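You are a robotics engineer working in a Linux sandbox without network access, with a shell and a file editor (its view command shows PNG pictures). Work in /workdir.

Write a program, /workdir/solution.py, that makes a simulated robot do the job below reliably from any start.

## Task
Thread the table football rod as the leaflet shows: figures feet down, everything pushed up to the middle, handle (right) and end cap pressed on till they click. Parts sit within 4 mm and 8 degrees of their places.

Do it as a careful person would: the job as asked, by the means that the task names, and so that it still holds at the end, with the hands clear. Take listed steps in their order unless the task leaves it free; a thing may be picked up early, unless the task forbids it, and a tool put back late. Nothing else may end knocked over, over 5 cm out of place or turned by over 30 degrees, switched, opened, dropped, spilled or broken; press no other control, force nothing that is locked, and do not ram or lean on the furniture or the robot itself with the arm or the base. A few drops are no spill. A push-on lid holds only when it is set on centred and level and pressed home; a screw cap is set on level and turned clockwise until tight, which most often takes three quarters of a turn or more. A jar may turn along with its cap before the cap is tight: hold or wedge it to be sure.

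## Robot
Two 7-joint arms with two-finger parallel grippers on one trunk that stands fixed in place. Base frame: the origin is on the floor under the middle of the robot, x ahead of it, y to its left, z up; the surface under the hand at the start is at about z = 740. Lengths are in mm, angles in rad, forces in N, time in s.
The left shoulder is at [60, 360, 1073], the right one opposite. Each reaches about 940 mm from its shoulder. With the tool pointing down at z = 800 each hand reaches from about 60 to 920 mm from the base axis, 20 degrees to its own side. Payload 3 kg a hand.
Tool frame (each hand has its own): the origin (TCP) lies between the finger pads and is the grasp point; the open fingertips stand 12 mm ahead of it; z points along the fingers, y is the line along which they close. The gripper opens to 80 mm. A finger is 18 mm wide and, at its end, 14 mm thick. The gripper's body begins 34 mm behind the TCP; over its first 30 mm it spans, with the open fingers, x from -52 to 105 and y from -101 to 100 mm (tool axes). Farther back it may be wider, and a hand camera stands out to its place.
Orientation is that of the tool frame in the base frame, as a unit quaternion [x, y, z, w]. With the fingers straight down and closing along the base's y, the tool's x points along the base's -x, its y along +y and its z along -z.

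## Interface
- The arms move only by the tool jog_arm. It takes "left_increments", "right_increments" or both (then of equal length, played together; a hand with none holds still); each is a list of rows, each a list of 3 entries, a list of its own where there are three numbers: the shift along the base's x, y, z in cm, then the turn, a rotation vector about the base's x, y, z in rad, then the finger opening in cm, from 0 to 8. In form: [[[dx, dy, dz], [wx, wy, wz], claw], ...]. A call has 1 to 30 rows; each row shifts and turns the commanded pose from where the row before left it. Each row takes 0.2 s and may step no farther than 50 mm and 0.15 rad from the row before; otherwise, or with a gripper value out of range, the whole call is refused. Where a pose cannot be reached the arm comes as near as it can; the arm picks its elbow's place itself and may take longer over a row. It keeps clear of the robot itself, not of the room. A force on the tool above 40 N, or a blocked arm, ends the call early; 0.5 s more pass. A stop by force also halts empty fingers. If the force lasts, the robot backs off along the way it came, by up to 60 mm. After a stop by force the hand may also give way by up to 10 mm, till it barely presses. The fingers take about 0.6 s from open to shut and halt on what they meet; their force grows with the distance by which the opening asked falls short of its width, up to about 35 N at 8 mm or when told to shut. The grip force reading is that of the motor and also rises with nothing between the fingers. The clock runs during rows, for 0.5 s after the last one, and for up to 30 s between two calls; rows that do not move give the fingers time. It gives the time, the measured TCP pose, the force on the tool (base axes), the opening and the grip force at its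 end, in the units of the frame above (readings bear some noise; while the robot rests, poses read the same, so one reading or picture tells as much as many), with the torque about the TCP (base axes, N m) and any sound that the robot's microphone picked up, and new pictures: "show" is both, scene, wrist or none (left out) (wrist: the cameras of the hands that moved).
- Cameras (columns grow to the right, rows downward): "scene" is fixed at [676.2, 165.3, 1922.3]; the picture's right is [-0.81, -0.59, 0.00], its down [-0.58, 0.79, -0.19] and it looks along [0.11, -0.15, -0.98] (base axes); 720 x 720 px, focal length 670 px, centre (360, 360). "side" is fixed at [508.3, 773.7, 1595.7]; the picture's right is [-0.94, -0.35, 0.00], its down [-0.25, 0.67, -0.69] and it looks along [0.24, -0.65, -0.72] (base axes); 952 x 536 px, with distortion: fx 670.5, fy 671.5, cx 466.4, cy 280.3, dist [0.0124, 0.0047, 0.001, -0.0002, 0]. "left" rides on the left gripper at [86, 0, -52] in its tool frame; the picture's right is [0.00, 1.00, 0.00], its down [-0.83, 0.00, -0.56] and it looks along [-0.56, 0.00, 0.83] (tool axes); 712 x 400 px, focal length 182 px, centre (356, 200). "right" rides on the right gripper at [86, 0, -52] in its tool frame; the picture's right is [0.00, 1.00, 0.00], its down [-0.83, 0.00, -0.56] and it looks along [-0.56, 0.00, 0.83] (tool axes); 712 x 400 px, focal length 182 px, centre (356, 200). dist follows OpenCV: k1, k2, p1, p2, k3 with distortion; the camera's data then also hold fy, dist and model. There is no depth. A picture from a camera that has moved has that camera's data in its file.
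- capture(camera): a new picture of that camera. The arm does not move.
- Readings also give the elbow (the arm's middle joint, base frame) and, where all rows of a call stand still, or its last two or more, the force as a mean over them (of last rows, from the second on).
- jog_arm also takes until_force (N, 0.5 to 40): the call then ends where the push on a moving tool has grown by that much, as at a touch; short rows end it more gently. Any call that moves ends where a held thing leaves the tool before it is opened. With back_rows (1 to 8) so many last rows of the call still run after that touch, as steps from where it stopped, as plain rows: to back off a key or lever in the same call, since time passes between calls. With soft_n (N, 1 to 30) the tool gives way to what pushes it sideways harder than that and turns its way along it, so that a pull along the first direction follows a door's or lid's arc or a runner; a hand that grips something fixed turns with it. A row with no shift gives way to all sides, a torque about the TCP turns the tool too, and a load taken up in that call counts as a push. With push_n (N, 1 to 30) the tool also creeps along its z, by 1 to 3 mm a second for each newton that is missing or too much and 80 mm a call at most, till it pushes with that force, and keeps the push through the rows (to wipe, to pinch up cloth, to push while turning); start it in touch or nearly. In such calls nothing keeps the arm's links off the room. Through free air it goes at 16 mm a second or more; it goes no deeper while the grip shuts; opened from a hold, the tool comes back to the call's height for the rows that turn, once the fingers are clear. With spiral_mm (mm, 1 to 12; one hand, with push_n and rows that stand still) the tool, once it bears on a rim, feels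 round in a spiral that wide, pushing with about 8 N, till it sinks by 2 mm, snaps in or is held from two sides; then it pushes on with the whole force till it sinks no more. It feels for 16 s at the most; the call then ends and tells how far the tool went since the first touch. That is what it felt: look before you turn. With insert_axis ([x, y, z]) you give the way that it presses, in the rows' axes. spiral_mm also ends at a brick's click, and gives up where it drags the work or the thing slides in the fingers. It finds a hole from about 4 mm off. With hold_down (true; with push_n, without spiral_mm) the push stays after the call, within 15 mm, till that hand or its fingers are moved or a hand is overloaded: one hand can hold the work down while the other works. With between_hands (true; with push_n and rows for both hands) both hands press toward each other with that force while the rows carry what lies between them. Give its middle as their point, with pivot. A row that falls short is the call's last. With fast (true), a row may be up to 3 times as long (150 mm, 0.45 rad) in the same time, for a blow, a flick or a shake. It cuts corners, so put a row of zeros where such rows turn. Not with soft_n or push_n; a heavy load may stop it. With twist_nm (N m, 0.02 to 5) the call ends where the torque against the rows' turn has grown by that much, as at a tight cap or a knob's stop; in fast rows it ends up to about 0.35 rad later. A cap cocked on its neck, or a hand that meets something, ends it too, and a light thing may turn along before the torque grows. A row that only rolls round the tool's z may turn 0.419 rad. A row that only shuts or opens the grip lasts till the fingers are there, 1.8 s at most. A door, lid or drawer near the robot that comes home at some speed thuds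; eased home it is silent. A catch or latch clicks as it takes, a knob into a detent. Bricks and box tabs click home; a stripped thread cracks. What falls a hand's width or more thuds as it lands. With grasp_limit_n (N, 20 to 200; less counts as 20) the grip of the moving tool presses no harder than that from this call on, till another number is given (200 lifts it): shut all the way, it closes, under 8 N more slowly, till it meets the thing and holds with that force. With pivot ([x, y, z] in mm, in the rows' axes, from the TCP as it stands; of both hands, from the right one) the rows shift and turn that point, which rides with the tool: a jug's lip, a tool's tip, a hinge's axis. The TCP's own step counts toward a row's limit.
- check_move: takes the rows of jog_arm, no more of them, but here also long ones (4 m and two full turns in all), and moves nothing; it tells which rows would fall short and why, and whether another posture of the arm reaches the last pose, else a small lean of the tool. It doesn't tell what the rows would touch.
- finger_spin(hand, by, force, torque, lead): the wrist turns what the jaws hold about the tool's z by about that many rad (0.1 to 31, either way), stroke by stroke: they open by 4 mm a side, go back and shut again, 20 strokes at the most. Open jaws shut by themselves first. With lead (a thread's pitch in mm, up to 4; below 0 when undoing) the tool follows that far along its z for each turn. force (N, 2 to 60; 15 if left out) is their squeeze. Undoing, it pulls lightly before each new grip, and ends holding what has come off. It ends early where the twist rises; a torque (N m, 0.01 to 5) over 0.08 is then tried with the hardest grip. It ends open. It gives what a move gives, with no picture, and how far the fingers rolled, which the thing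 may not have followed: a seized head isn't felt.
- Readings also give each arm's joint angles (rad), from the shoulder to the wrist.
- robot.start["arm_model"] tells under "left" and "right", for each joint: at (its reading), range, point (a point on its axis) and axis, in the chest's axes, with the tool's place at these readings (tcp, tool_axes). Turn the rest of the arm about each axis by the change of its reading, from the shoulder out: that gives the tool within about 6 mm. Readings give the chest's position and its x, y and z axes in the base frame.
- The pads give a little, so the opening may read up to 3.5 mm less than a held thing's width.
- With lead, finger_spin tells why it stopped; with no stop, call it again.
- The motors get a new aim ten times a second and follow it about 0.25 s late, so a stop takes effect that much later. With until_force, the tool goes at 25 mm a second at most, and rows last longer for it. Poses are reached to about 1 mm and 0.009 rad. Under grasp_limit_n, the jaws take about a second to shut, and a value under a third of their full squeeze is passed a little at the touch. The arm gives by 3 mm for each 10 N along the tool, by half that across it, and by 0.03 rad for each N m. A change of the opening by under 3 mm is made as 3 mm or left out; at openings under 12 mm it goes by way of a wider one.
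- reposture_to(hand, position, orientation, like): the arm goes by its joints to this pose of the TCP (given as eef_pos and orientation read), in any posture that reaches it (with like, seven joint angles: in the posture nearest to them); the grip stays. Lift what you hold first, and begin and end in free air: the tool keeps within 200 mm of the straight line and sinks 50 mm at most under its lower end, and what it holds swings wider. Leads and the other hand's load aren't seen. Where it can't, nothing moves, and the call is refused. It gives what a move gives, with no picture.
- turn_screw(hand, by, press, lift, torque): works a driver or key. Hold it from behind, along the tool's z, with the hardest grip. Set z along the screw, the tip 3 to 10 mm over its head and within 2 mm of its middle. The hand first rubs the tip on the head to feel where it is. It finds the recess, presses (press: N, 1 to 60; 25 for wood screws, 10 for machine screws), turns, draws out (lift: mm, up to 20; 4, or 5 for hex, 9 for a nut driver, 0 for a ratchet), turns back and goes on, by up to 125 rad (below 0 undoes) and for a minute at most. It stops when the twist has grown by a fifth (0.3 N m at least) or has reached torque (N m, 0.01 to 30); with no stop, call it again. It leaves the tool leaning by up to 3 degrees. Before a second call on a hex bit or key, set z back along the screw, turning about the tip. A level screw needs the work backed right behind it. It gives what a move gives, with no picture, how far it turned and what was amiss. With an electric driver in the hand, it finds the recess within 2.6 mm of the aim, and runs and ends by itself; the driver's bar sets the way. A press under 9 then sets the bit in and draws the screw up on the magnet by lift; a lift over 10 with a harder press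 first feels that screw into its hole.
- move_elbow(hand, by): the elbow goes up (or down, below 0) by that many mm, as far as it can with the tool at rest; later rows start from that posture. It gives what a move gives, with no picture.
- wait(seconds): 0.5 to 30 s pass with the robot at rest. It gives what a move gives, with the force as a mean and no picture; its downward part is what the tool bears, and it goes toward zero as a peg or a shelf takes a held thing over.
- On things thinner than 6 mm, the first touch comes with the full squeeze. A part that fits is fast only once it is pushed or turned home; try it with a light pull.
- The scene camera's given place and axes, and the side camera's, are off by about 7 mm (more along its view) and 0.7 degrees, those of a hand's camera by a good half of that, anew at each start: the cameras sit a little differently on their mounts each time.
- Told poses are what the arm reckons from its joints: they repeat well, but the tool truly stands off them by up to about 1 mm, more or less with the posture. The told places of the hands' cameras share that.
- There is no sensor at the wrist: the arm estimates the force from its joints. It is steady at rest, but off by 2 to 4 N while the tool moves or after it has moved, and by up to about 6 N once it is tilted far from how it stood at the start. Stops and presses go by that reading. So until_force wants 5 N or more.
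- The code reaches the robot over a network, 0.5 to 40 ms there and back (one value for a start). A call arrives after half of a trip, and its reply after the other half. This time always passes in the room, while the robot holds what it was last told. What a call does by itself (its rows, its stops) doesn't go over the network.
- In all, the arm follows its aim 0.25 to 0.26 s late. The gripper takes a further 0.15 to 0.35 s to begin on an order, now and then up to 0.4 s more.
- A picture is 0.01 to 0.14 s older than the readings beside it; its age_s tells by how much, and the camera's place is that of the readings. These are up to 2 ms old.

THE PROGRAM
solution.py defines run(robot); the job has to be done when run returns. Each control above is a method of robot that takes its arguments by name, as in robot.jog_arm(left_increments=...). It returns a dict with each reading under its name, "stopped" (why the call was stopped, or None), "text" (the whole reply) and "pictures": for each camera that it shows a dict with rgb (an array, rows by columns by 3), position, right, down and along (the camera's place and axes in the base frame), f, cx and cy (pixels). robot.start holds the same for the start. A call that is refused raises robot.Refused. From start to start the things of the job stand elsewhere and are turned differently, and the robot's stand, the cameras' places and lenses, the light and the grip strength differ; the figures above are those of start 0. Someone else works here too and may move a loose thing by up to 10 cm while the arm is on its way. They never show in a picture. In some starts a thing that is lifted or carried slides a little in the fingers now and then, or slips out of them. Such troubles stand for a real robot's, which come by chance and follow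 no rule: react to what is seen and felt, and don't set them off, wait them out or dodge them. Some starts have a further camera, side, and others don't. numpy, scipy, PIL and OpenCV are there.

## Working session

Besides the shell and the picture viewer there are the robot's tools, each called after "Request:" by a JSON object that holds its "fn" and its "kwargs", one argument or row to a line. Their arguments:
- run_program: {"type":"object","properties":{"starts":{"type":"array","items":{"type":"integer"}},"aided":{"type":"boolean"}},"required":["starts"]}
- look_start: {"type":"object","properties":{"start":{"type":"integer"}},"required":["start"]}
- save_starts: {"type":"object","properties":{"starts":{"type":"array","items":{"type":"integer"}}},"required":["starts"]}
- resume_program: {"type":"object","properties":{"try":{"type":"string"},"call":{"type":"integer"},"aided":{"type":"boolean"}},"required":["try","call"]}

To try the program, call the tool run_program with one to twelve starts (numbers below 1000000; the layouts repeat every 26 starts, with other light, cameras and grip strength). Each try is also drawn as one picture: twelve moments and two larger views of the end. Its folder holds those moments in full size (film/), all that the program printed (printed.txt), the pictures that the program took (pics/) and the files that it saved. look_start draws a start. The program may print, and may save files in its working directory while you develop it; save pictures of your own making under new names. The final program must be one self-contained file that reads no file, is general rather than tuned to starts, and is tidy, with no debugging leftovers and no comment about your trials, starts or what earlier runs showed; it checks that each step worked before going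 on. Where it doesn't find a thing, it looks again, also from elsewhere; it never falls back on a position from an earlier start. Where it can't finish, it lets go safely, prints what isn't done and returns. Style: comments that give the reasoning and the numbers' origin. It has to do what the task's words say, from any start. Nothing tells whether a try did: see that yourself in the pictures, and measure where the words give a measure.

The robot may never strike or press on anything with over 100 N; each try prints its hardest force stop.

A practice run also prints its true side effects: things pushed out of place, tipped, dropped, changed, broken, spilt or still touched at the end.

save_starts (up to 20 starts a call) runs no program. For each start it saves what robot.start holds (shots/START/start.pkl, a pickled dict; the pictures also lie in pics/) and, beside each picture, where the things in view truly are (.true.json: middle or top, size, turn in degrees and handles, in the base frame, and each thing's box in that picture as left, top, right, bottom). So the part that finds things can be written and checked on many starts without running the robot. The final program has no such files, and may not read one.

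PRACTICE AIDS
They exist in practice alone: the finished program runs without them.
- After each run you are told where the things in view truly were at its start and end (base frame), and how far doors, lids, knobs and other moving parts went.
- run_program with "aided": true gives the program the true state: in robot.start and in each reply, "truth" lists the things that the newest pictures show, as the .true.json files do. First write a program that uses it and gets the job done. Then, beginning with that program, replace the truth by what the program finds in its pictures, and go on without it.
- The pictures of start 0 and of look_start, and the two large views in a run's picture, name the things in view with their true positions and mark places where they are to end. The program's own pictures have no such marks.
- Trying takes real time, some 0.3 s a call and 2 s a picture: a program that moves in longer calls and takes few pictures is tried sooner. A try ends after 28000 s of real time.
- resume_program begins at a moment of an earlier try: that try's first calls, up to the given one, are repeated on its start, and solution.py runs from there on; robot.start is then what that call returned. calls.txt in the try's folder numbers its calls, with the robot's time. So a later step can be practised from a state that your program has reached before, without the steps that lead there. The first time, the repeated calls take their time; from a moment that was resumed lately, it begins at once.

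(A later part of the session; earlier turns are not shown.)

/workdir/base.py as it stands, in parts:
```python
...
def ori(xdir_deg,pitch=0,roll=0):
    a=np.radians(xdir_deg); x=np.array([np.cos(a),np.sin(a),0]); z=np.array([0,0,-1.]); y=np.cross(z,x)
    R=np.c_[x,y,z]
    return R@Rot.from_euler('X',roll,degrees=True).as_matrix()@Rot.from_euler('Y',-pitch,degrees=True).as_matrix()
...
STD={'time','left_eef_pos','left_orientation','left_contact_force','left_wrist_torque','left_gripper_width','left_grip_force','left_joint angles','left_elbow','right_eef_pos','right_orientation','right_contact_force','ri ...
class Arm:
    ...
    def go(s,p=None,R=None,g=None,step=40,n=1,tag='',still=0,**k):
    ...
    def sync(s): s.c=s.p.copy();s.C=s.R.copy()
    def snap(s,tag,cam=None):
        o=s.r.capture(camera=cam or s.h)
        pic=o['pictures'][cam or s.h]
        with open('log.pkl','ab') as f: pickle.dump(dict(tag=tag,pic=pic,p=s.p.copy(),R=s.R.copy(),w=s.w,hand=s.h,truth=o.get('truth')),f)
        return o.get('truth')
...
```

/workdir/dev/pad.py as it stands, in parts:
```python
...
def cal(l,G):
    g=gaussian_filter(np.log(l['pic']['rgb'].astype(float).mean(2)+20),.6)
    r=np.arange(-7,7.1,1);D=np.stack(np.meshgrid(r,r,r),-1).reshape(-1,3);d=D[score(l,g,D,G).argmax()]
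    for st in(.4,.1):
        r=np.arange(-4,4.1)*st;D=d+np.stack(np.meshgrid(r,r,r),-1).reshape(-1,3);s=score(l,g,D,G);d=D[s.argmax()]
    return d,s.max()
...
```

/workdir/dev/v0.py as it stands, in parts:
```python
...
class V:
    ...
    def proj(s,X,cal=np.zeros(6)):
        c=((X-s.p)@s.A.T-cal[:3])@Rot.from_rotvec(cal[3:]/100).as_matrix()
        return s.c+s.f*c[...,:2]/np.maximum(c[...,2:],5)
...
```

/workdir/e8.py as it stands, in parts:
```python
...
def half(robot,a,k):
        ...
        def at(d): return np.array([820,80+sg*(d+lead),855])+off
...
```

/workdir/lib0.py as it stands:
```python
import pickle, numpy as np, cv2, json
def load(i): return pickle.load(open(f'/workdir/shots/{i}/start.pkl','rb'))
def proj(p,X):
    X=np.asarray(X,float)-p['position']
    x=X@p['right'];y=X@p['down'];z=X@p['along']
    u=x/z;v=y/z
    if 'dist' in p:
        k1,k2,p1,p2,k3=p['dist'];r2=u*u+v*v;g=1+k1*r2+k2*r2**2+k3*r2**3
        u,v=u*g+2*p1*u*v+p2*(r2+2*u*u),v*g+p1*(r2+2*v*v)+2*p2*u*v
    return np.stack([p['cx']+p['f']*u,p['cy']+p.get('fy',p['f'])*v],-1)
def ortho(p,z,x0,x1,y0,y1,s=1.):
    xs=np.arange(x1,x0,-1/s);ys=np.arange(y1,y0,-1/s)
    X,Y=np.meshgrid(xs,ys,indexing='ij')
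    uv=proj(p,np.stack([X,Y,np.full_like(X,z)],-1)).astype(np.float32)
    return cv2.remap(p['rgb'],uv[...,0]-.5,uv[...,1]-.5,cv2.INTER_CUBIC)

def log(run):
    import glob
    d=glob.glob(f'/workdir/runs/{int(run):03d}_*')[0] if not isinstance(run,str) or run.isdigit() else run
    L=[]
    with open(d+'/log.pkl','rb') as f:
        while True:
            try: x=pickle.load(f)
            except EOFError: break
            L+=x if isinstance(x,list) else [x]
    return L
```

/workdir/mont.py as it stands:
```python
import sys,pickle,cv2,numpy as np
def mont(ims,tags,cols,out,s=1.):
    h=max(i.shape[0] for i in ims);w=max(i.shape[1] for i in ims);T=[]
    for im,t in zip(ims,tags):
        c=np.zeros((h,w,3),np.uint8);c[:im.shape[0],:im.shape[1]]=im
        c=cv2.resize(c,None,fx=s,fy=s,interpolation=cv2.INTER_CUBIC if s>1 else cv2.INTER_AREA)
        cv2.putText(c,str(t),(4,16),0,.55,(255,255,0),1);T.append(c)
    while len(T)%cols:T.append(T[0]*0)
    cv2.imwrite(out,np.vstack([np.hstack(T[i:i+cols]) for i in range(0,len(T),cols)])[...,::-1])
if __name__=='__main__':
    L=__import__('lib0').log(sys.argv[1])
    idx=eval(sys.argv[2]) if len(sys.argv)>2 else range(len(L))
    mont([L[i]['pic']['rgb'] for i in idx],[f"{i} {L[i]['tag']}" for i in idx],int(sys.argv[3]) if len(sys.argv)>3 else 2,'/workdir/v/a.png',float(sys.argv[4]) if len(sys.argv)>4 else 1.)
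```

View /workdir/v/a.png

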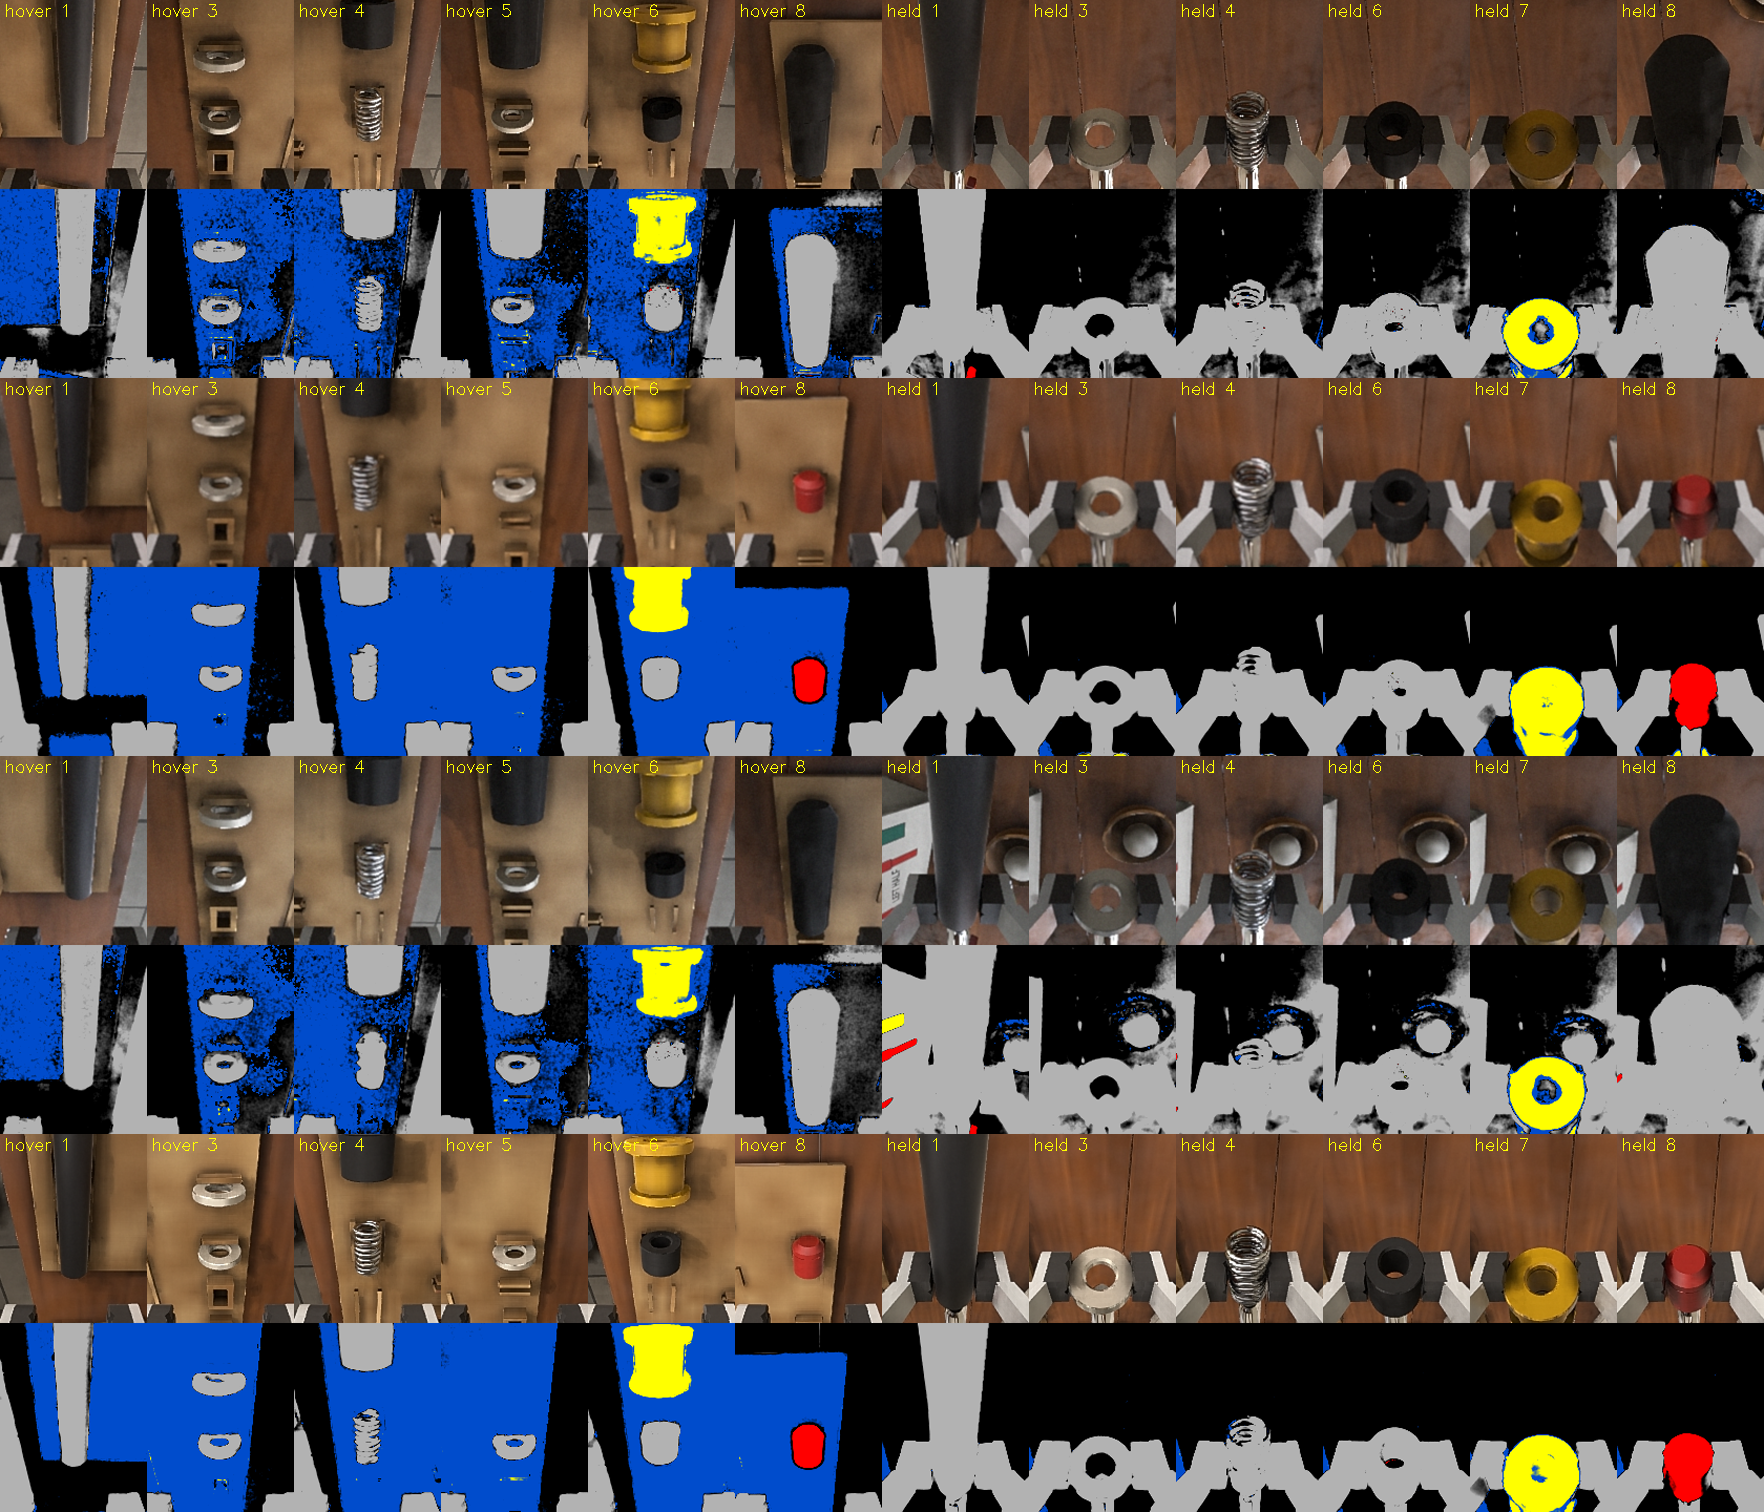

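```bash
cd /workdir; grep -h -o "heard[^']*" runs/016*/printed.txt | sort | uniq -c; grep -h "press" runs/016_start10[0-3]/printed.txt | grep heard | cut -c1-260; grep -h -i "check\|short" runs/0*/printed.txt | cut -c1-300 | head -8; grep -h -o "\['[^]]*\]$" runs/016*/printed.txt | cut -c1-110| sed 's/[0-9.]\+/N/g' | sort | uniq -c | sort -rn | head; grep -n "check_move" e*.py | head -3; head -c 600 runs/016_start100/calls.txt; ls runs/016_start100
```

```text
     15 heard: snap
press t=240.0 c=[ 820.  -299.   860.2] p=[ 820.6 -313.   858.5] f=[ -5.6 -24.5  -6.2] tq=[18. -8. 30.] w=30.8 gf=44.6 ['heard: snap']
press t=242.4 c=[ 820.  -299.   859.8] p=[ 820.  -312.5  857.7] f=[ -3.3 -22.3  -2.1] tq=[-2.  0. 15.] w=30.8 gf=29.4 ['heard: snap']
press t=495.8 c=[820.  473.  861.1] p=[820.1 481.8 861.3] f=[-0.2 17.5 -0.5] tq=[-19.  10.  -8.] w=22.7 gf=28.9 ['heard: snap', 'stops so far: 2, the hardest at 40 N']
press t=237.0 c=[ 820. -293.  860.] p=[ 819.8 -310.   857.9] f=[ -8.8 -28.7  -1.8] tq=[17.  9. 44.] w=30.6 gf=31.3 ['heard: snap']
press t=484.3 c=[820.  467.  860.5] p=[819.8 480.  860.5] f=[ 2.3 20.4  1.4] tq=[20. 16.  7.] w=22.9 gf=30.9 ['heard: snap', 'stops so far: 2, the hardest at 42 N']
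press t=236.0 c=[ 820.  -293.   860.3] p=[ 820.5 -312.5  858.4] f=[ -6.  -32.9  -2.8] tq=[10. -1.  9.] w=30.6 gf=40.3 ['heard: snap']
press t=492.0 c=[820.  467.  861.2] p=[819.8 480.1 861.3] f=[-3.4 22.6  1.6] tq=[-8. 41.  4.] w=22.4 gf=39.9 ['heard: snap', 'stops so far: 1, the hardest at 40 N']
    167 ['stops so far: N, the hardest at N N']
     69 ['stopped in row N (right hand): the force on the tool changed by as much as ']
     50 ['stops so far: N, the hardest at N N', 'stopped in row N (left hand): the force on the tool changed by as mu
     17 ['stopped in row N (left hand): the force on the tool changed by as much as w']
     10 ['heard: snap']
      8 ['stopped in row N (right hand): the force on the tool changed by as much as']
      6 ['stops so far: N, the hardest at N N', 'stopped in row N (left hand): the force on the tool changed by as m
      5 ['heard: snap', 'stops so far: N, the hardest at N N']
      3 ['stops so far: N, the hardest at N N', 'stopped in row N (right hand): the force on the tool passed its limi
      2 ['stops so far: N, the hardest at N N', 'stopped in row N (left hand): the force on the tool passed its limit
1 1.4 s jog_arm
2 3.1 s jog_arm
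3 3.2 s capture
4 4.5 s jog_arm
5 4.6 s capture
6 5.5 s jog_arm
7 6.9 s jog_arm
8 9.2 s jog_arm
9 11.1 s jog_arm
10 12.7 s jog_arm
11 14.2 s jog_arm
12 15.3 s jog_arm
13 15.4 s capture
14 18.6 s jog_arm
15 20.2 s jog_arm
16 20.3 s capture
17 22.5 s jog_arm
18 23.4 s jog_arm
19 24.8 s jog_arm
20 27.1 s jog_arm
21 28.1 s jog_arm
22 28.1 s capture
23 29.1 s jog_arm
24 30.8 s jog_arm
25 32.4 s jog_arm
26 33.4 s jog_arm
27 34.5 s jog_arm
28 37.0 s jog_arm
29 38.8 s jog_arm
30 38.8 s capture
31 41.2 s jog_arm
32 43.5 s jog_arm
33 44.9 s jog_arm
34 46.0 s jog_arm
35 48calls.txt
film
film.png
log.pkl
pics
printed.txt
solution.py
```

```bash
cd /workdir/dev; cat > st.py <<'E'
from v0 import *
import pad
from mont import mont
A0=np.array([[0,1,0],[-.8267,0,-.5627],[-.5627,0,.8267]])
pad.toolcam=lambda l:(np.array([86,0,-52.]),A0)
def view(l,d):
    v=V(l['pic']);v.p=l['p']+l['R']@(np.array([86,0,-52])+d);return v
def rect(v,c,e1,e2,w=70,h=70,s=3.):
    a,b=np.meshgrid(np.arange(-w,w,1/s),np.arange(h,-h,-1/s));uv=v.proj(c+a[...,None]*e1+b[...,None]*e2).astype('f')-.5
    im=(255*(cv2.remap(v.rgb,uv[...,0],uv[...,1],cv2.INTER_CUBIC)/255.)**.6).astype('uint8')
    for i in range(0,2*w,10): im[int(i*s),::5]=(255,255,0);im[::5,int(i*s)]=(255,255,0)
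    return im
L=log('/workdir/runs/016_start101');d=pad.cal(L[0],(9,9,-3.5,12))[0];X,Y=np.eye(3)[:2]
v=view(L[4],d);ims=[rect(v,np.array([820,80,748]),-Y,X),rect(v,np.array([820,80,877]),-Y,X),rect(v,np.array([800,80,830]),-Y,Z),rect(v,np.array([820,55,830]),X,Z)]
mont(ims,['z748','z877','x800','y55'],4,'/workdir/v/a.png')
E
python3 st.py
```

```text
(no output)
```

View /workdir/v/a.png

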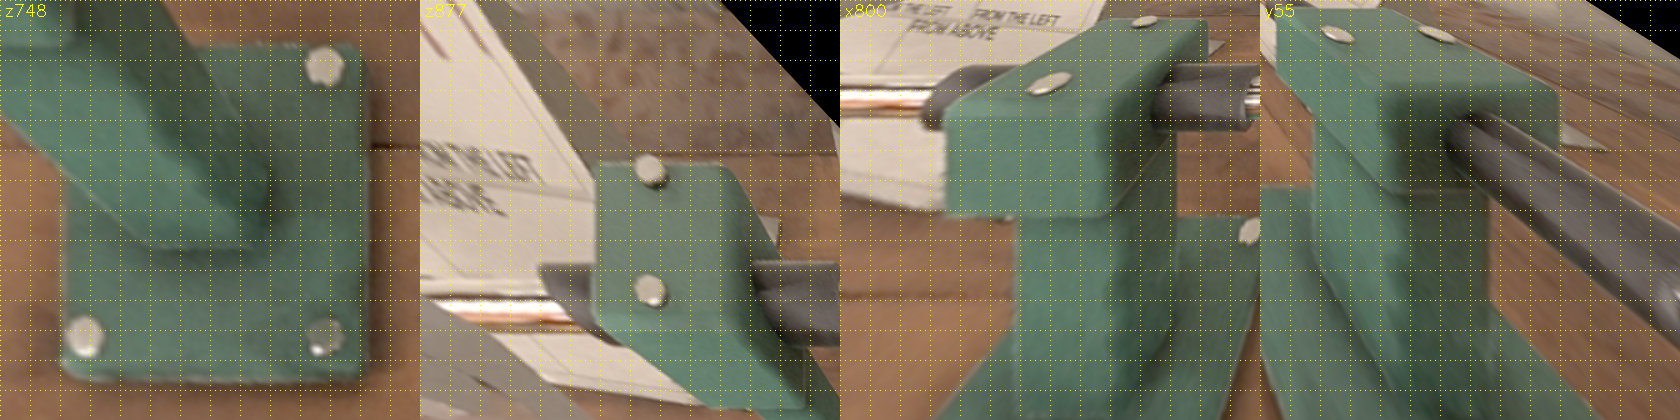

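```bash
mkdir -p /workdir/src; cd /workdir/src; cat > p1_shapes.py <<'E'
"""Threads the table football rod as the leaflet shows: right half first, then the left.

Each hand serves its own half. It finds the stand, the rod and the parts' board with its own
camera, feels for the rod's tip, and then takes one part after the other: look, grip, look at
the part in the fingers, thread, push home. Lengths are in mm, forces in N.
"""
from collections import namedtuple

import cv2
import numpy as np
from scipy.ndimage import map_coordinates
from scipy.spatial.transform import Rotation


class Trouble(Exception):
    """A step did not work."""


class Slipped(Trouble):
    """The part has left the fingers."""


# ---------------------------------------------------------------- geometry

X, Y, UP = np.eye(3)


def unit(vector):
    return vector / np.linalg.norm(vector)


def level(vector):
    return vector * [1, 1, 0]


def turn(axis, degrees):
    return Rotation.from_rotvec(np.radians(degrees) * np.asarray(axis)).as_matrix()


def turn_between(first, second):
    """The rotation vector (base axes) that takes one set of axes to the other."""
    return Rotation.from_matrix(second @ first.T).as_rotvec()


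def upright(direction):
    """Axes (as columns) with x level along the direction and z up."""
    x = unit(level(direction))
    return np.column_stack([x, np.cross(UP, x), UP])


def downward(direction, pitch=0):
    """Tool axes with the fingers down and the camera on the side of the direction.

    A positive pitch lowers the camera's side of the hand.
    """
    return upright(direction) * [1, -1, -1] @ turn(Y, -pitch)


class Pose(namedtuple('Pose', 'at axes')):
    """A frame: its origin, and its axes as columns."""

    def place(self, points):
        return np.asarray(points) @ self.axes.T + self.at

    def local(self, points):
        return (np.asarray(points) - self.at) @ self.axes

    def times(self, inner):
        return Pose(self.place(inner.at), self.axes @ inner.axes)

    def inverse(self):
        return Pose(-self.at @ self.axes, self.axes.T)

    def shifted(self, shift):
        return Pose(self.at + shift, self.axes)

    def slid(self, change):
        """Moved over the table by (x, y, degrees)."""
        return Pose(self.at + [change[0], change[1], 0], turn(UP, change[2]) @ self.axes)


def climb(score, scales, start=None):
    """Maximise by pattern search, with steps from the given scales down to a sixteenth."""
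    steps = np.diag(np.array(scales, float))
    best = np.zeros(len(steps)) if start is None else np.array(start, float)
    top = score(best)
    for _ in range(5):
        for _ in range(15):
            before = best
            for step in [*steps, *-steps, None]:
                trial = 2 * best - before if step is None else best + step
                value = score(trial)
                if value > top:
                    best, top = trial, value
            if best is before:
                break
        steps = steps / 2
    return best, top


def grid(*ranges):
    return np.stack(np.meshgrid(*ranges), -1).reshape(-1, len(ranges))


# ---------------------------------------------------------------- the things of the job
# Sizes are those of the things themselves, measured in pictures and between the fingers.
# A shape is a list of convex solids, each given by its corners.

def lathe(*profile):
    """A solid of revolution about x, from (x, radius) pairs."""
    angles = np.linspace(0, 2 * np.pi, 20, endpoint=False)
    return np.array([(x, r * np.cos(a), r * np.sin(a)) for x, r in profile for a in angles])


def box(xs, ys, zs):
    return grid(xs, ys, zs).astype(float)


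# A part's frame lies in the middle of its bore, x along the bore and away from the rod's
# middle, z towards a figure's head. "hold" is where along x the pads take it.
Kind = namedtuple('Kind', 'name colour length width hold shape')

HEAD = 22       # middle of a figure's head above its bore
FOOT = 72       # a figure's sole below its bore
FIGURE = Kind('figure', 'red', 24, 26, 0, [
    lathe((-12, 13), (12, 13)),
    lathe((-9.5, 3), (-6, 7.5), (0, 9.5), (6, 7.5), (9.5, 3)) + HEAD * UP,
    box((-11, 11), (-10, 10), (-32, 0)),
    box((-8.5, 8.5), (-6, 6), (-60, -32)),
    box((-9.5, 9.5), (-7, 7), (-FOOT, -60))])
# Held near its inner end, the tube goes on far enough to guide itself before the hand has to.
TUBE = Kind('tube', 'black', 116, 21, -35, [lathe((-58, 10.5), (58, 10.5))])
WASHER = Kind('washer', 'white', 5, 31, 0, [lathe((-2.5, 15.5), (2.5, 15.5))])
SPRING = Kind('spring', 'steel', 40, 21, 0, [lathe((-20, 10.5), (20, 10.5))])
BUMPER = Kind('bumper', 'black', 22, 29, 0, [lathe((-11, 14.5), (11, 14.5))])
# The pads barely fit between the bearing's flanges, so they take the outer flange.
BEARING = Kind('bearing', 'yellow', 30, 35, 12, [
    lathe((-15, 17.5), (-10, 17.5)), lathe((-10, 13), (10, 13)), lathe((10, 17.5), (15, 17.5))])
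HANDLE = Kind('handle', 'black', 110, 31, 0, [lathe((-55, 15.5), (45, 16), (55, 11))])
CAP = Kind('cap', 'red', 29, 23.3, 5, [lathe((-14.5, 11.7), (10.5, 11.7), (14.5, 9))])
BORE = 14.8
DEPTH = {'handle': 59, 'cap': 19}     # how far the rod goes into the two closed parts

TABLE = 740
BOARD_TOP = TABLE + 8
# A board's frame lies in its middle, on its top, x along it and away from the rod's middle.
BOARD_HALF = np.array([173.5, 66])
BOARD = [box((-173.5, 173.5), (-66, 66), (-8, 0))]
# The leaflet's order from the middle outward, with each part's cradle: along the board, and
# across it towards the rod. The handle or the cap follows, from the last cradle.
ORDER = [(FIGURE, -146.5, 38), (TUBE, -101.5, -38), (FIGURE, -86.5, 38), (WASHER, -31.5, 38),
         (SPRING, 13.5, -38), (WASHER, 15.5, 38), (BUMPER, 81.5, -38), (BEARING, 143.5, -38)]
LAST_CRADLE = (113.5, 38)

# The stand's frame lies on the table under the rod's middle, x along the rod.
ROD_HEIGHT = 114.5
ROD_RADIUS = 7
ROD_HALF = 400
COLLAR = 58     # from the middle to the face that the first figure rests on
STAND = [box((-50, 50), (-55, 55), (0, 8)), box((-18, 18), (-14, 14), (8, 97)),
         box((-26, 26), (-28, 28), (97, 131))]

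E
cat > p2_vision.py <<'E'

# ---------------------------------------------------------------- seeing

class View:
    """A hand camera's picture, with one map per colour: +1 where it is, -1 where it is not."""

    def __init__(self, picture, position, cast):
        self.position = position
        self.axes = np.array([picture['right'], picture['down'], picture['along']])
        self.focal = picture['f']
        self.middle = np.array([picture['cx'], picture['cy']])
        self.size = np.array(picture['rgb'].shape[1::-1])
        # Log ratios of the channels hardly change with the light. Less the camera's cast they
        # are about (0, 0) for grey, (.37, .31) for the table and (.22, .36) for a board.
        light, warm, yellow = self.split(picture['rgb'])
        warm, yellow = warm - cast[0], yellow - cast[1]
        self.channels = light, 2 * warm, 2 * yellow
        grey = (.33 - abs(warm) - abs(yellow)) / .15
        maps = {'red': (warm - yellow - .27) / .12,
                'yellow': np.minimum((yellow - warm - .3) / .12, warm / .1 + 1),
                'green': (-warm - .2) / .1}
        wood = (np.max([grey, *maps.values()], axis=0) < -.5).astype(np.float32)
        # A grey thing is black or white by comparison with the wood round it.
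        share = cv2.blur(wood, (81, 81))
        shade = light - (cv2.blur(light * wood, (81, 81)) + .01 * light.mean()) / (share + .01)
        rough = np.sqrt(cv2.blur((light - cv2.blur(light, (5, 5))) ** 2, (3, 3)))
        maps['black'] = np.minimum(grey + .5, (.25 - shade) / .2)
        maps['white'] = np.minimum(grey + .5, shade / .2 + .5)
        maps['steel'] = np.minimum(cv2.blur(np.clip(grey, -1, 1), (5, 5)) + .8, rough / .04 - 1.5)
        self.maps = {name: np.clip(values, -1, 1) for name, values in maps.items()}
        # A board is yellower than the table, which is most of the wood in a wide view.
        tan = cv2.GaussianBlur(yellow - 1.2 * warm, (0, 0), .8)
        table = np.percentile(tan[wood > 0], 30) if wood.any() else 0
        self.maps['board'] = np.clip((tan - table - .12) / .06, -1, 1) * wood

    @staticmethod
    def split(rgb):
        logs = np.log(cv2.GaussianBlur(rgb.astype(np.float32), (0, 0), .6) + 6)
        return logs[..., 1], logs[..., 0] - logs[..., 1], logs[..., 1] - logs[..., 2]

    def project(self, points):
        seen = (points - self.position) @ self.axes.T
        return self.middle + self.focal * seen[..., :2] / np.maximum(seen[..., 2:], 5)

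    def on_plane(self, pixel, height):
        """The point at this height that the pixel shows."""
        ray = np.append((pixel - self.middle) / self.focal, 1) @ self.axes
        return self.position + ray * (height - self.position[2]) / min(ray[2], -1e-3)

    @staticmethod
    def sample(image, pixels):
        return map_coordinates(image, [pixels[..., 1] - .5, pixels[..., 0] - .5], order=1)

    def cover(self, shape, pose, colour):
        """The colour's sum over the shape's silhouette, and that silhouette's area in pixels."""
        solids = [self.project(pose.place(solid)) for solid in shape]
        corners = np.vstack(solids)
        low = np.clip(np.floor(corners.min(0)).astype(int), 0, self.size - 1)
        high = np.clip(np.ceil(corners.max(0)).astype(int), low + 1, self.size)
        mask = np.zeros((high - low)[::-1] * 4, np.uint8)      # four times finer than the pixels
        for solid in solids:
            outline = cv2.convexHull(np.round((solid - low) * 64 - 8).astype(np.int32))
            cv2.fillConvexPoly(mask, outline, 255, cv2.LINE_8, 4)
        mask = cv2.resize(mask, tuple(high - low), interpolation=cv2.INTER_AREA) / np.float32(255)
        return (mask * self.maps[colour][low[1]:high[1], low[0]:high[0]]).sum(), mask.sum() + 1e-3

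    def outline(self, shape, pose):
        """How sharply the picture changes across the solids' outlines, from 0 to 1."""
        points, normals, lengths = [], [], []
        for solid in shape:
            corners = cv2.convexHull(self.project(pose.place(solid)).astype(np.float32))[:, 0]
            sides = np.roll(corners, -1, 0) - corners
            length = np.linalg.norm(sides, axis=1) + 1e-6
            count = np.clip(np.ceil(length / 3), 1, 40).astype(int)
            side = np.repeat(np.arange(len(sides)), count)
            share = (np.arange(len(side)) - (np.cumsum(count) - count)[side] + .5) / count[side]
            points.append(corners[side] + share[:, None] * sides[side])
            normals.append((sides[:, ::-1] * [1, -1] / length[:, None])[side])
            lengths.append((length / count)[side])
        points, normals = np.vstack(points), np.vstack(normals)
        pairs = np.stack([points + normals, points - normals])
        inside = ((pairs > 1) & (pairs < self.size - 1)).all(axis=(0, 2))
        step = np.linalg.norm([np.diff(self.sample(c, pairs), axis=0)[0] for c in self.channels], axis=0)
        return np.average(inside * step / (step + .3), weights=np.concatenate(lengths))


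def camera_cast(picture):
    """The colour cast, read off the gripper's grey body in the picture's last rows."""
    return [np.median(channel[-8:, 200:-200]) for channel in View.split(picture['rgb'])[1:]]


def camera_offset(picture, tool, opening):
    """How far the camera truly sits from its told place, in the tool's axes.

    The dark pads meet the bright fingers along known edges: 9 mm behind the pad's face, from
    z = -3.5 to 12 and x = -9 to 9. The offset is the one that lays these on their picture.
    """
    view = View(picture, np.array(picture['position']), (0, 0))
    share = np.linspace(.12, .88, 12)[:, None]
    edge = np.vstack([[9, 0, 12] - share * [0, 0, 15.5], [9, 0, -3.5] - share * [18, 0, 0]])

    def brightness(offsets, depth):
        points = np.vstack([edge + side * (opening / 2 + depth) * Y for side in (-1, 1)])
        return view.sample(view.channels[0], view.project(tool.place(points - offsets[:, None])))

    best = np.zeros(3)
    for reach, step in (9, 1), (1.6, .4), (.4, .1):
        offsets = best + grid(*[np.arange(-reach, reach + step / 2, step)] * 3)
        contrast = np.clip(brightness(offsets, 9.7) - brightness(offsets, 8.3), -.2, 1.2).mean(1)
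        best = offsets[contrast.argmax()]
    return best


def find_stand(view):
    """The stand's pose with x to the left, or None. It is the green thing of the right shape."""
    _, _, stats, middles = cv2.connectedComponentsWithStats((view.maps['green'] > 0).astype(np.uint8))
    best, top = None, .5
    for index in 1 + np.argsort(-stats[1:, cv2.CC_STAT_AREA])[:4]:
        guess = Pose(view.on_plane(middles[index], TABLE + 60) - 60 * UP, upright(Y))
        change, _ = climb(lambda c: view.cover(STAND, guess.slid(c), 'green')[0], (12, 12, 8))
        total, area = view.cover(STAND, guess.slid(change), 'green')
        match = total / max(area, stats[index, cv2.CC_STAT_AREA], 500)
        if match > top:
            best, top = guess.slid(change), match
    return best


def find_board(view, rod):
    """The pose of the board on the rod frame's side of the stand, or None."""
    cell, best, top = 4, None, 0
    steps = np.arange(-400, 400, cell)
    points = np.stack([*np.meshgrid(steps, steps), np.zeros((len(steps),) * 2)], -1)
    middle = level(rod.place([200, 0, 0])) - 100 * X + BOARD_TOP * UP
    inner, outer = [tuple((2 * BOARD_HALF + rim).astype(int) // cell) for rim in (0, 30)]
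    for degrees in range(-45, 46, 3):
        frame = Pose(middle, turn(UP, degrees) @ upright(rod.axes[:, 0]))
        places = frame.place(points)
        flat = view.sample(view.maps['board'], view.project(places))
        # Board colour inside and table all round, so that two boards in line are kept apart.
        match = (2 * cv2.boxFilter(flat, -1, inner, normalize=False)
                 - cv2.boxFilter(flat, -1, outer, normalize=False))
        match[rod.local(places)[..., 0] < 40] = 0
        if match.max() > top:
            best, top = Pose(places.reshape(-1, 3)[match.argmax()], frame.axes), match.max()
    if best is None:
        return None
    change, _ = climb(lambda c: view.cover(BOARD, best.slid(c), 'board')[0], (3, 3, 1))
    total, area = view.cover(BOARD, best.slid(change), 'board')
    return best.slid(change) if total > .35 * area else None


def match_part(view, kind, pose):
    """How well a part in this pose explains the picture: (colour share, outline sharpness)."""
    total, area = view.cover(kind.shape, pose, kind.colour)
    return total / area, view.outline(kind.shape, pose)


def fit_resting(view, kind, guess, turning=0):
    """Slide a part's pose over its support until it lies on its picture."""
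    area = view.cover(kind.shape, guess, kind.colour)[1]

    def score(change):
        pose = guess.slid(change)
        return view.cover(kind.shape, pose, kind.colour)[0] / area + view.outline(kind.shape, pose)

    return guess.slid(climb(score, (2, 2, turning))[0])


def fit_held(view, kind, tool, guess):
    """A held part's pose. It can only have moved in the pads' plane: two shifts and a turn."""
    facing = np.sign(guess.local(view.position)[0])
    face = facing * kind.length / 2
    shape = list(kind.shape)
    if kind.name not in DEPTH:
        shape += [lathe((face, BORE / 2)), lathe((face, kind.width / 2))]

    def moved(change):
        swing = turn(tool.axes[:, 1], change[2])
        shift = tool.axes @ [change[0], 0, change[1]]
        return Pose(tool.at + swing @ (guess.at - tool.at) + shift, swing @ guess.axes)

    def score(change):
        # Small moves are likelier, which settles what a single view leaves open.
        return view.outline(shape, moved(change)) - .02 * np.linalg.norm(change / [2, 4, 5])

    starts = grid((-4., 0, 4), np.arange(-4, 10.1, 1.), (-10., -5, 0, 5, 10))
    starts = starts[np.argsort([-score(start) for start in starts])[:3]]
    change, _ = max((climb(score, (1, 1, 2), start) for start in [np.zeros(3), *starts]),
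                    key=lambda result: result[1])
    return moved(change), change, view.outline(shape, moved(change))

E
cat > ../dev/t1.py <<'E'
import sys,time;sys.path.insert(0,'/workdir')
from lib0 import *
np.set_printoptions(precision=1,suppress=True,linewidth=220)
for f in('p1_shapes','p2_vision'): exec(open(f'/workdir/src/{f}.py').read())
def views(run,h):
    L=[l for l in log(run) if l['hand']==h and l['tag'] not in('end','moved') and l['pic']['rgb'].shape[0]==400]
    l=L[0];d=camera_offset(l['pic'],Pose(l['p'],l['R']),l['w']);C=[]
    d=d+l['R'].T@(np.array(l['pic']['position'])-l['p'])
    for l in L:
        C.append(camera_cast(l['pic']));l['v']=View(l['pic'],l['p']+l['R']@d,np.median(C,0));l['tool']=Pose(l['p'],l['R'])
    return L,d
def trueboard(t,k):
    P=np.array([x['centre'] for x in t[8*k:8*k+8]])
    ax=unit(level((P[5]-P[0])+(P[7]-P[1])));n=np.array([-ax[1],ax[0],0])*(1 if k==0 else -1)
    return Pose(level(P[0])+146.5*ax-38*n+748*UP,upright(ax))
def yaw(a,b): return np.degrees(turn_between(a.axes,b.axes)[2])
RUNS=['/workdir/runs/016_start%d'%s for s in range(100,108)]
if __name__=='__main__':
  for run in RUNS:
    for k,h in enumerate(('right','left')):
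        L,d=views(run,h);out=f'{run[-3:]} {h:5} {d}'
        rod=Pose(np.array([820,80,854.5]),upright(Y*(2*k-1)))
        for l in L:
            if l['tag'] in('over','over2'):
                s=find_stand(l['v']);out+=' S'+('None' if s is None else str(np.r_[s.at[:2]-[820,80],yaw(Pose(0,upright(Y)),s)]))
            if l['tag'] in('over','over2','board'):
                b=find_board(l['v'],rod);t=trueboard(l['truth'],k);c,a=l['v'].cover(BOARD,b,'board');out+=f' B{np.r_[t.local(b.at)[:2],yaw(t,b)]}{c/a:.1f}'
        print(out)
E
cd ../dev; time python3 t1.py
```

```text
100 right [ 88.2  -1.6 -48.7] SNone B[ 3.6  0.7 -0.2]0.6 SNone B[ 3.9  0.1 -0.3]0.6 B[ 4.5  0.  -0.1]0.7
100 left  [ 86.7  -0.9 -46.3] SNone B[3.  1.1 0.1]0.6 S[ 2.5 -1.5 -1. ] B[ 2.8  1.  -0.1]0.7 B[3.5 0.5 0.2]0.7
101 right [ 83.6  -3.9 -53. ] SNone B[ 5.  -1.7 -0.1]0.6 SNone B[ 5.6 -1.3 -0.2]0.6 B[ 3.7 -1.3 -0.6]0.6
101 left  [ 87.9   1.  -55.1] SNone B[3.5 2.4 0.1]0.6 SNone B[3.4 2.2 0. ]0.7 B[3.4 3.  0.2]0.7
102 right [ 89.   -1.4 -58.6] SNone B[ 2.3 -0.2  0.4]0.6 SNone B[ 3.1 -1.2  0.2]0.7 B[ 3.5 -0.9  0.5]0.7
102 left  [ 82.4  -1.8 -47.1] SNone B[ 3.   1.1 -0. ]0.7 S[  1.8  -3.  -10. ] B[ 2.8  2.  -0.1]0.7 B[ 3.2  1.7 -0.1]0.7
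103 right [ 85.5   0.5 -48.9] SNone B[ 0.6 -0.8  0.3]0.6 SNone B[ 2.3 -1.1  0.2]0.7 B[ 3.6 -1.1  0.3]0.7
103 left  [ 89.3  -1.7 -53.9] SNone B[6.  3.  0.3]0.6 S[ 1.1  2.4 -1.5] B[ 6.4  3.  -0. ]0.7 B[6.4 2.6 0.5]0.7
104 right [ 89.7   1.2 -51. ] SNone B[ 3.7 -0.5  0.7]0.6 SNone B[ 4.4 -0.5 -0.1]0.6 B[ 4.9 -1.  -0.3]0.6
104 left  [ 85.5   3.7 -46.4] SNone B[ 5.5  0.4 -0.2]0.7 SNone B[4.6 0.3 0. ]0.7 B[3.4 1.5 0.2]0.7
105 right [ 85.4   0.1 -58. ] SNone B[ 4.4 -1.6  0.8]0.6 SNone B[ 5.2 -1.9  0.7]0.6 B[ 5.3 -1.4  0.4]0.6
105 left  [ 88.6   0.5 -49. ] SNone B[4.1 0.3 0.5]0.7 S[ 5.1 -0.6 -3.5] B[3.2 0.1 0.3]0.7
106 right [ 81.2  -1.1 -50.7] SNone B[ 2.9 -3.8  0.8]0.6 SNone B[ 4.4 -3.6  0.4]0.7 B[ 6.3 -3.8  0.6]0.7
106 left  [ 83.    0.5 -46.7] SNone B[ 2.   0.5 -0. ]0.7 SNone B[2.4 1.2 0. ]0.7 B[ 2.7  1.2 -0.4]0.7
107 right [ 81.3   5.6 -52. ] SNone B[ 5.3 -0.1 -0.3]0.6 S[ 7.1  8.4 28. ] B[ 5.7 -0.2 -0.3]0.6
107 left  [ 84.6  -1.9 -54.8] SNone B[5.6 0.7 0.7]0.7 SNone B[4.4 1.3 0.5]0.7 B[4.3 2.  0.8]0.7
real	0m14.368s
user	0m13.589s
sys	0m0.936s
```

```bash
cd /workdir/src; python3 - <<'E'
s=open('p1_shapes.py').read()
a=s.index('ORDER = [');b=s.index('# The stand')
s=s[:a]+'''ORDER = [(FIGURE, -150.5, 39), (TUBE, -105.5, -37), (FIGURE, -90.5, 39), (WASHER, -35.5, 39),
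         (SPRING, 9.5, -37), (WASHER, 11.5, 39), (BUMPER, 77.5, -37), (BEARING, 139.5, -37)]
LAST_CRADLE = (109.5, 39)

'''+s[b:]
open('p1_shapes.py','w').write(s)
E
cd ../dev; cat > t2.py <<'E'
from t1 import *
from collections import defaultdict
E=defaultdict(list);H=defaultdict(list);N=defaultdict(list)
for run in RUNS:
    for k,h in enumerate(('right','left')):
        L,d=views(run,h);sg=2*k-1
        rod=Pose(np.array([820,80,854.5]),upright(Y*sg))
        l=[l for l in L if l['tag'] in('over2','board')][-1];b=find_board(l['v'],rod)
        e=[l for l in L if l['tag']=='empty']
        for i,(kind,s,n) in enumerate(ORDER+[((HANDLE,CAP)[k],*LAST_CRADLE)]):
            l=[l for l in L if l['tag']==f'hover {i}']
            if not l: continue
            l=l[0];g=Pose(b.place([s,-sg*n,FOOT if kind is FIGURE else kind.width/2]),b.axes)
            p=fit_resting(l['v'],kind,g);m=match_part(l['v'],kind,p)
            t=np.array(l['truth'][8*k+i]['centre']) if i<8 else g.at
            E[kind.name].append([*((p.at-t)@b.axes*[1,-sg,0])[:2],*((p.at-g.at)@b.axes*[1,-sg,0])[:2],*m])
            l2=[l for l in L if l['tag']==f'hover {i+2}']
            if l2 and i in(1,2,3,4): N[kind.name].append(match_part(l2[0]['v'],kind,fit_resting(l2[0]['v'],kind,g)))
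            l=[l for l in L if l['tag']==f'held {i}'][0]
            if l['w']<5: continue
            up=4 if kind is FIGURE else 18.5-kind.width/2
            g=l['tool'].times(Pose(np.array([-kind.hold,0,up]),np.diag([1.,-1,-1])))
            p,c,q=fit_held(l['v'],kind,l['tool'],g)
            t=np.array(l['truth'][8*k+i]['centre'])+(20*UP if kind is FIGURE else 0) if i<8 else g.at
            H[kind.name].append([*c,q,*((t-g.at)@l['R'])[[0,2]]])
np.set_printoptions(precision=2)
for n in E:
    print(n,'hover mean',np.mean(E[n],0),'sd',np.std(E[n],0),'min',np.min(E[n],0)[4:],'absent max',np.max(N[n],0) if N[n] else '')
for n in E:
    print(n,'held mean',np.mean(H[n],0),'sd',np.std(H[n],0),'max',np.abs(H[n]).max(0)[:3],'minq',np.min(H[n],0)[3].round(2))
E
time python3 t2.py
```

```text
figure hover mean [-1.09 -0.2  -1.39  0.01  0.81  0.52] sd [0.64 0.6  1.17 1.34 0.11 0.02] min [0.58 0.49] absent max [-0.97  0.23]
tube hover mean [-0.27 -0.15 -0.5  -0.16  0.93  0.57] sd [0.44 1.06 0.93 1.51 0.03 0.03] min [0.86 0.51] absent max [0.37 0.48]
washer hover mean [-0.28 -0.13 -0.61  0.51  0.39  0.58] sd [0.63 0.53 1.2  1.3  0.16 0.03] min [0.02 0.5 ] absent max [0.53 0.44]
spring hover mean [0.31 0.13 0.06 0.46 0.85 0.52] sd [0.85 0.64 1.26 1.26 0.05 0.02] min [0.72 0.48] absent max [-0.49  0.36]
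bumper hover mean [0.51 0.02 0.23 0.28 0.9  0.7 ] sd [0.58 0.56 1.3  1.14 0.03 0.03] min [0.85 0.64] absent max 
bearing hover mean [ 0.14 -0.25  0.02  0.53  0.9   0.62] sd [0.51 0.63 1.21 1.44 0.09 0.02] min [0.74 0.57] absent max 
handle hover mean [-2.06  0.09 -2.06  0.09  0.93  0.61] sd [1.51 0.88 1.51 0.88 0.01 0.02] min [0.9  0.57] absent max 
cap hover mean [-0.11  1.49 -0.11  1.49  0.87  0.71] sd [1.18 1.71 1.18 1.71 0.01 0.01] min [0.86 0.68] absent max 
figure held mean [ 0.01  0.33 -0.18  0.53  0.04 -0.11] sd [0.16 0.87 0.57 0.02 0.62 0.68] max [0.44 2.94 2.25] minq 0.5
tube held mean [-0.04 -0.09  1.92  0.46  0.68 -0.41] sd [0.64 1.71 2.05 0.06 0.87 0.71] max [1.06 5.81 6.  ] minq 0.35
washer held mean [ 0.51  0.05  2.32  0.52  0.07 -0.43] sd [0.61 0.81 1.22 0.05 0.64 0.8 ] max [2.94 1.94 5.38] minq 0.43
spring held mean [-1.77 -0.16  3.76  0.56 -0.36 -0.71] sd [1.36 1.37 1.88 0.04 0.89 0.9 ] max [3.75 3.69 6.75] minq 0.51
bumper held mean [-2.24  1.26  1.52  0.59 -0.95 -0.41] sd [0.98 0.82 0.62 0.03 0.86 0.76] max [3.81 3.25 2.38] minq 0.54
bearing held mean [ 0.12 -0.02 -0.45  0.61 -0.41 -0.34] sd [0.37 0.59 0.56 0.02 1.01 0.56] max [1.12 1.25 1.25] minq 0.57
handle held mean [-2.38  1.37  1.33  0.6   0.    0.  ] sd [0.78 0.79 0.59 0.03 0.   0.  ] max [3.62 2.88 2.5 ] minq 0.54
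cap held mean [-0.99 -0.61  2.73  0.67  0.    0.  ] sd [1.04 0.98 1.32 0.02 0.   0.  ] max [2.69 1.75 4.5 ] minq 0.64
real	0m43.224s
user	0m40.451s
sys	0m0.900s
```

```bash
cd /workdir; grep -h "^home" runs/016_start10[0-1]/printed.txt | cut -c1-100 | head -16; grep -h -o "stopped in row[^']*" runs/0*/printed.txt | sed 's/[0-9]\+/N/g' | sort | uniq -c | sort -rn | head -12; grep -h "^top\|^touch" runs/016*/printed.txt | cut -c1-100 | head -8
```

```text
home -25.0 t=73.5 c=[817.  -22.9 863.2] p=[818.5 -22.9 863.1] f=[-1.3 -2.7 -1.2] tq=[-1.  2.  0.] w=
home -130.0 t=95.4 c=[ 820.  -129.7  859.8] p=[ 820.9 -129.7  859.8] f=[-3.5 -3.1  0.3] tq=[-11.  -4
home -144.5 t=117.0 c=[ 820.  -152.9  858.6] p=[ 820.8 -152.9  858.6] f=[-3.3  0.5 -2.1] tq=[-4. 15.
home -167.0 t=141.0 c=[ 820.  -167.5  863.2] p=[ 821.  -167.5  863.5] f=[ 0.4 -2.9 -0.8] tq=[-5.  4.
home -189.5 t=163.8 c=[ 820.  -188.4  858.1] p=[ 820.8 -188.4  858. ] f=[ 0.  -1.3 -0.6] tq=[-11.   
home -204.0 t=188.0 c=[ 820.  -202.6  859.5] p=[ 821.  -202.6  860. ] f=[ 0.1 -2.7 -1.4] tq=[-8.  0.
home -241.0 t=210.6 c=[ 820.  -240.6  856.2] p=[ 820.8 -240.6  856.9] f=[-0.8 -3.9 -0.2] tq=[2. 5. 8
home 185.0 t=336.9 c=[820.  183.7 862.2] p=[820.3 183.7 861.8] f=[ 1.8  0.3 -0.4] tq=[ 5. 19.  7.] w
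home 290.0 t=359.9 c=[820.  290.3 858.1] p=[820.4 290.3 857.8] f=[-3.6  4.1  2.2] tq=[-14.  23.   5.
home 304.5 t=383.8 c=[820.  303.3 857.1] p=[820.5 303.3 856. ] f=[ 1.3  2.4 -1.3] tq=[-7. 55. -9.] w
home 327.0 t=407.1 c=[820.  325.3 861.2] p=[820.5 325.3 860.6] f=[-4.2  3.7  2.1] tq=[-16.  22. -10.
home 350.0 t=430.8 c=[817.  349.  858.2] p=[819.5 349.  856.6] f=[2.5 3.2 1.3] tq=[ -3.  40. -10.] w
home 363.0 t=454.0 c=[817.  362.  859.6] p=[819.3 362.  857.7] f=[3.3 4.  0.6] tq=[-10.  46.  13.] w
home -25.0 t=73.6 c=[817.4 -24.  862. ] p=[818.1 -24.  861.1] f=[ 1.3  0.1 -0.2] tq=[-1. -2. -2.] w=
home -130.0 t=95.5 c=[ 820.  -129.8  858.8] p=[ 820.5 -129.8  858.6] f=[-0.2 -1.3 -0.2] tq=[-2. -6. 
home -144.5 t=119.3 c=[ 820.  -144.   857.8] p=[ 819.8 -144.   857.4] f=[ 0.5 -0.7 -0.5] tq=[-14. -1
     83 stopped in row N (right hand): the force on the tool changed by as much as 
     80 stopped in row N (left hand): the force on the tool changed by as much as w
     13 stopped in row N (right hand): the force on the tool changed by as much as was asked; the commanded pose now lies on the row
     10 stopped in row N (right hand): the force on the tool changed by as much as
      9 stopped in row N (left hand): the force on the tool changed by as much as 
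      6 stopped in row N (right hand): the force on the tool passed its limit at N N (the readings are from after the stop); the commanded pose is now the measured one
      5 stopped in row N (left hand): the force on the tool passed its limit at N N (the readings are from after the stop); the commanded pose is now the measured one
      3 stopped in row N (right hand): the force on the tool passed its limit at N
      2 stopped in row N (right hand): the held thing left the tool; the commanded 
      2 stopped in row N (left hand): the held thing left the tool; the commanded p
      2 stopped in row N (left hand): the force on the tool passed its limit at N 
      2 stopped in row N (left hand): the force on the tool changed by as much as was asked; the commanded pose now lies on the row
touch t=9.2 c=[ 646.3 -138.5  761.9] p=[ 646.8 -138.1  761.9] f=[ 0.7 -0.9  0.1] tq=[ 3. 22. 25.] w=
top t=22.5 c=[ 820. -300.  875.] p=[ 821.8 -299.2  875. ] f=[-0.4 -0.5  1.2] tq=[-10.  -3.  28.] w=0
touch t=254.0 c=[ 638.8 -138.9  761.7] p=[ 640.1 -138.5  761.7] f=[-0.9 -0.1  0.6] tq=[-32.  -2.   8
touch t=270.7 c=[709.7 339.2 760.9] p=[709.5 339.2 760.9] f=[0.7 1.5 1.6] tq=[-15.  13.  -9.] w=80.0
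top t=286.5 c=[820.  460.  874.1] p=[820.7 460.1 874.1] f=[ 2.3  2.  -0.1] tq=[-10.  45.   7.] w=0.0
touch t=9.1 c=[648.9 -92.2 761.2] p=[649.2 -92.4 761.2] f=[1.3 0.8 0.6] tq=[-12.   2.   6.] w=80.1 g
top t=22.6 c=[ 820.  -300.   874.8] p=[ 820.6 -299.3  874.8] f=[0.  1.9 0.1] tq=[-25.  -7.   0.] w=0
touch t=255.4 c=[638.7 -92.6 762.9] p=[638.5 -91.8 762.9] f=[1.  0.8 0.2] tq=[-13.  11.  -1.] w=79.8
```

```bash
cd /workdir; cat > e10.py <<'E'
def run(robot):
    a=Arm(robot,'right');b=Arm(robot,'left')
    b.go([450,420,1050],ori(180))
    a.go([700,-20,1050],ori(180),still=1);a.snap('first')
    o=robot.capture(camera='right');print({k:v for k,v in o.items() if k not in('pictures',)})
    def chk(*P):
        rows=[];c,C=a.c,a.C
        for p,R in P:
            p=np.array(p,float);rows.append([list((p-c)/10),list(Rot.from_matrix(R@C.T).as_rotvec()),4]);c,C=p,R
        o=robot.check_move(right_increments=rows);print({k:v for k,v in o.items() if k not in STD or k in('text','stopped')})
    chk(([820,-340,860],ori(-90)),([820,-100,860],ori(-90)))
    chk(([820,-340,860],ori(-90)),([820,-25,860],ori(-90)))
    chk(([820,-340,860],ori(-90,0,10)),([820,-25,860],ori(-90,0,10)))
    chk(([820,-340,860],ori(90)))
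    chk(([700,-200,860],ori(0)))
    chk(([820,-340,860],ori(-90,45)),([820,-290,860],ori(-90,45)))
    for dx in(4,-2):
        a.go([820+dx,-300,920],ori(-90),g=50);a.go([820+dx,-300,858],step=10,until_force=8,tag='down')
        a.go(g=0,n=3,grasp_limit_n=20,tag='grip');a.sync();a.go(g=50,n=3,tag='open');a.go([820,-300,920])
    a.go([760,-420,900],ori(-90),g=40);b.go([560,-130,900],ori(90,-30),still=1) if 0 else 0
    a.go([650,-150,900],ori(-90),g=40);b.go([650,130,1000],ori(90),still=1);b.snap('hand')
    a.go([650,-150,900],ori(180),g=40,still=1);b.snap('hand')
    a.go([650,-150,900],ori(100),g=40,still=1);b.snap('hand')
E
cat base.py e10.py > solution.py
```

```text
(no output)
```

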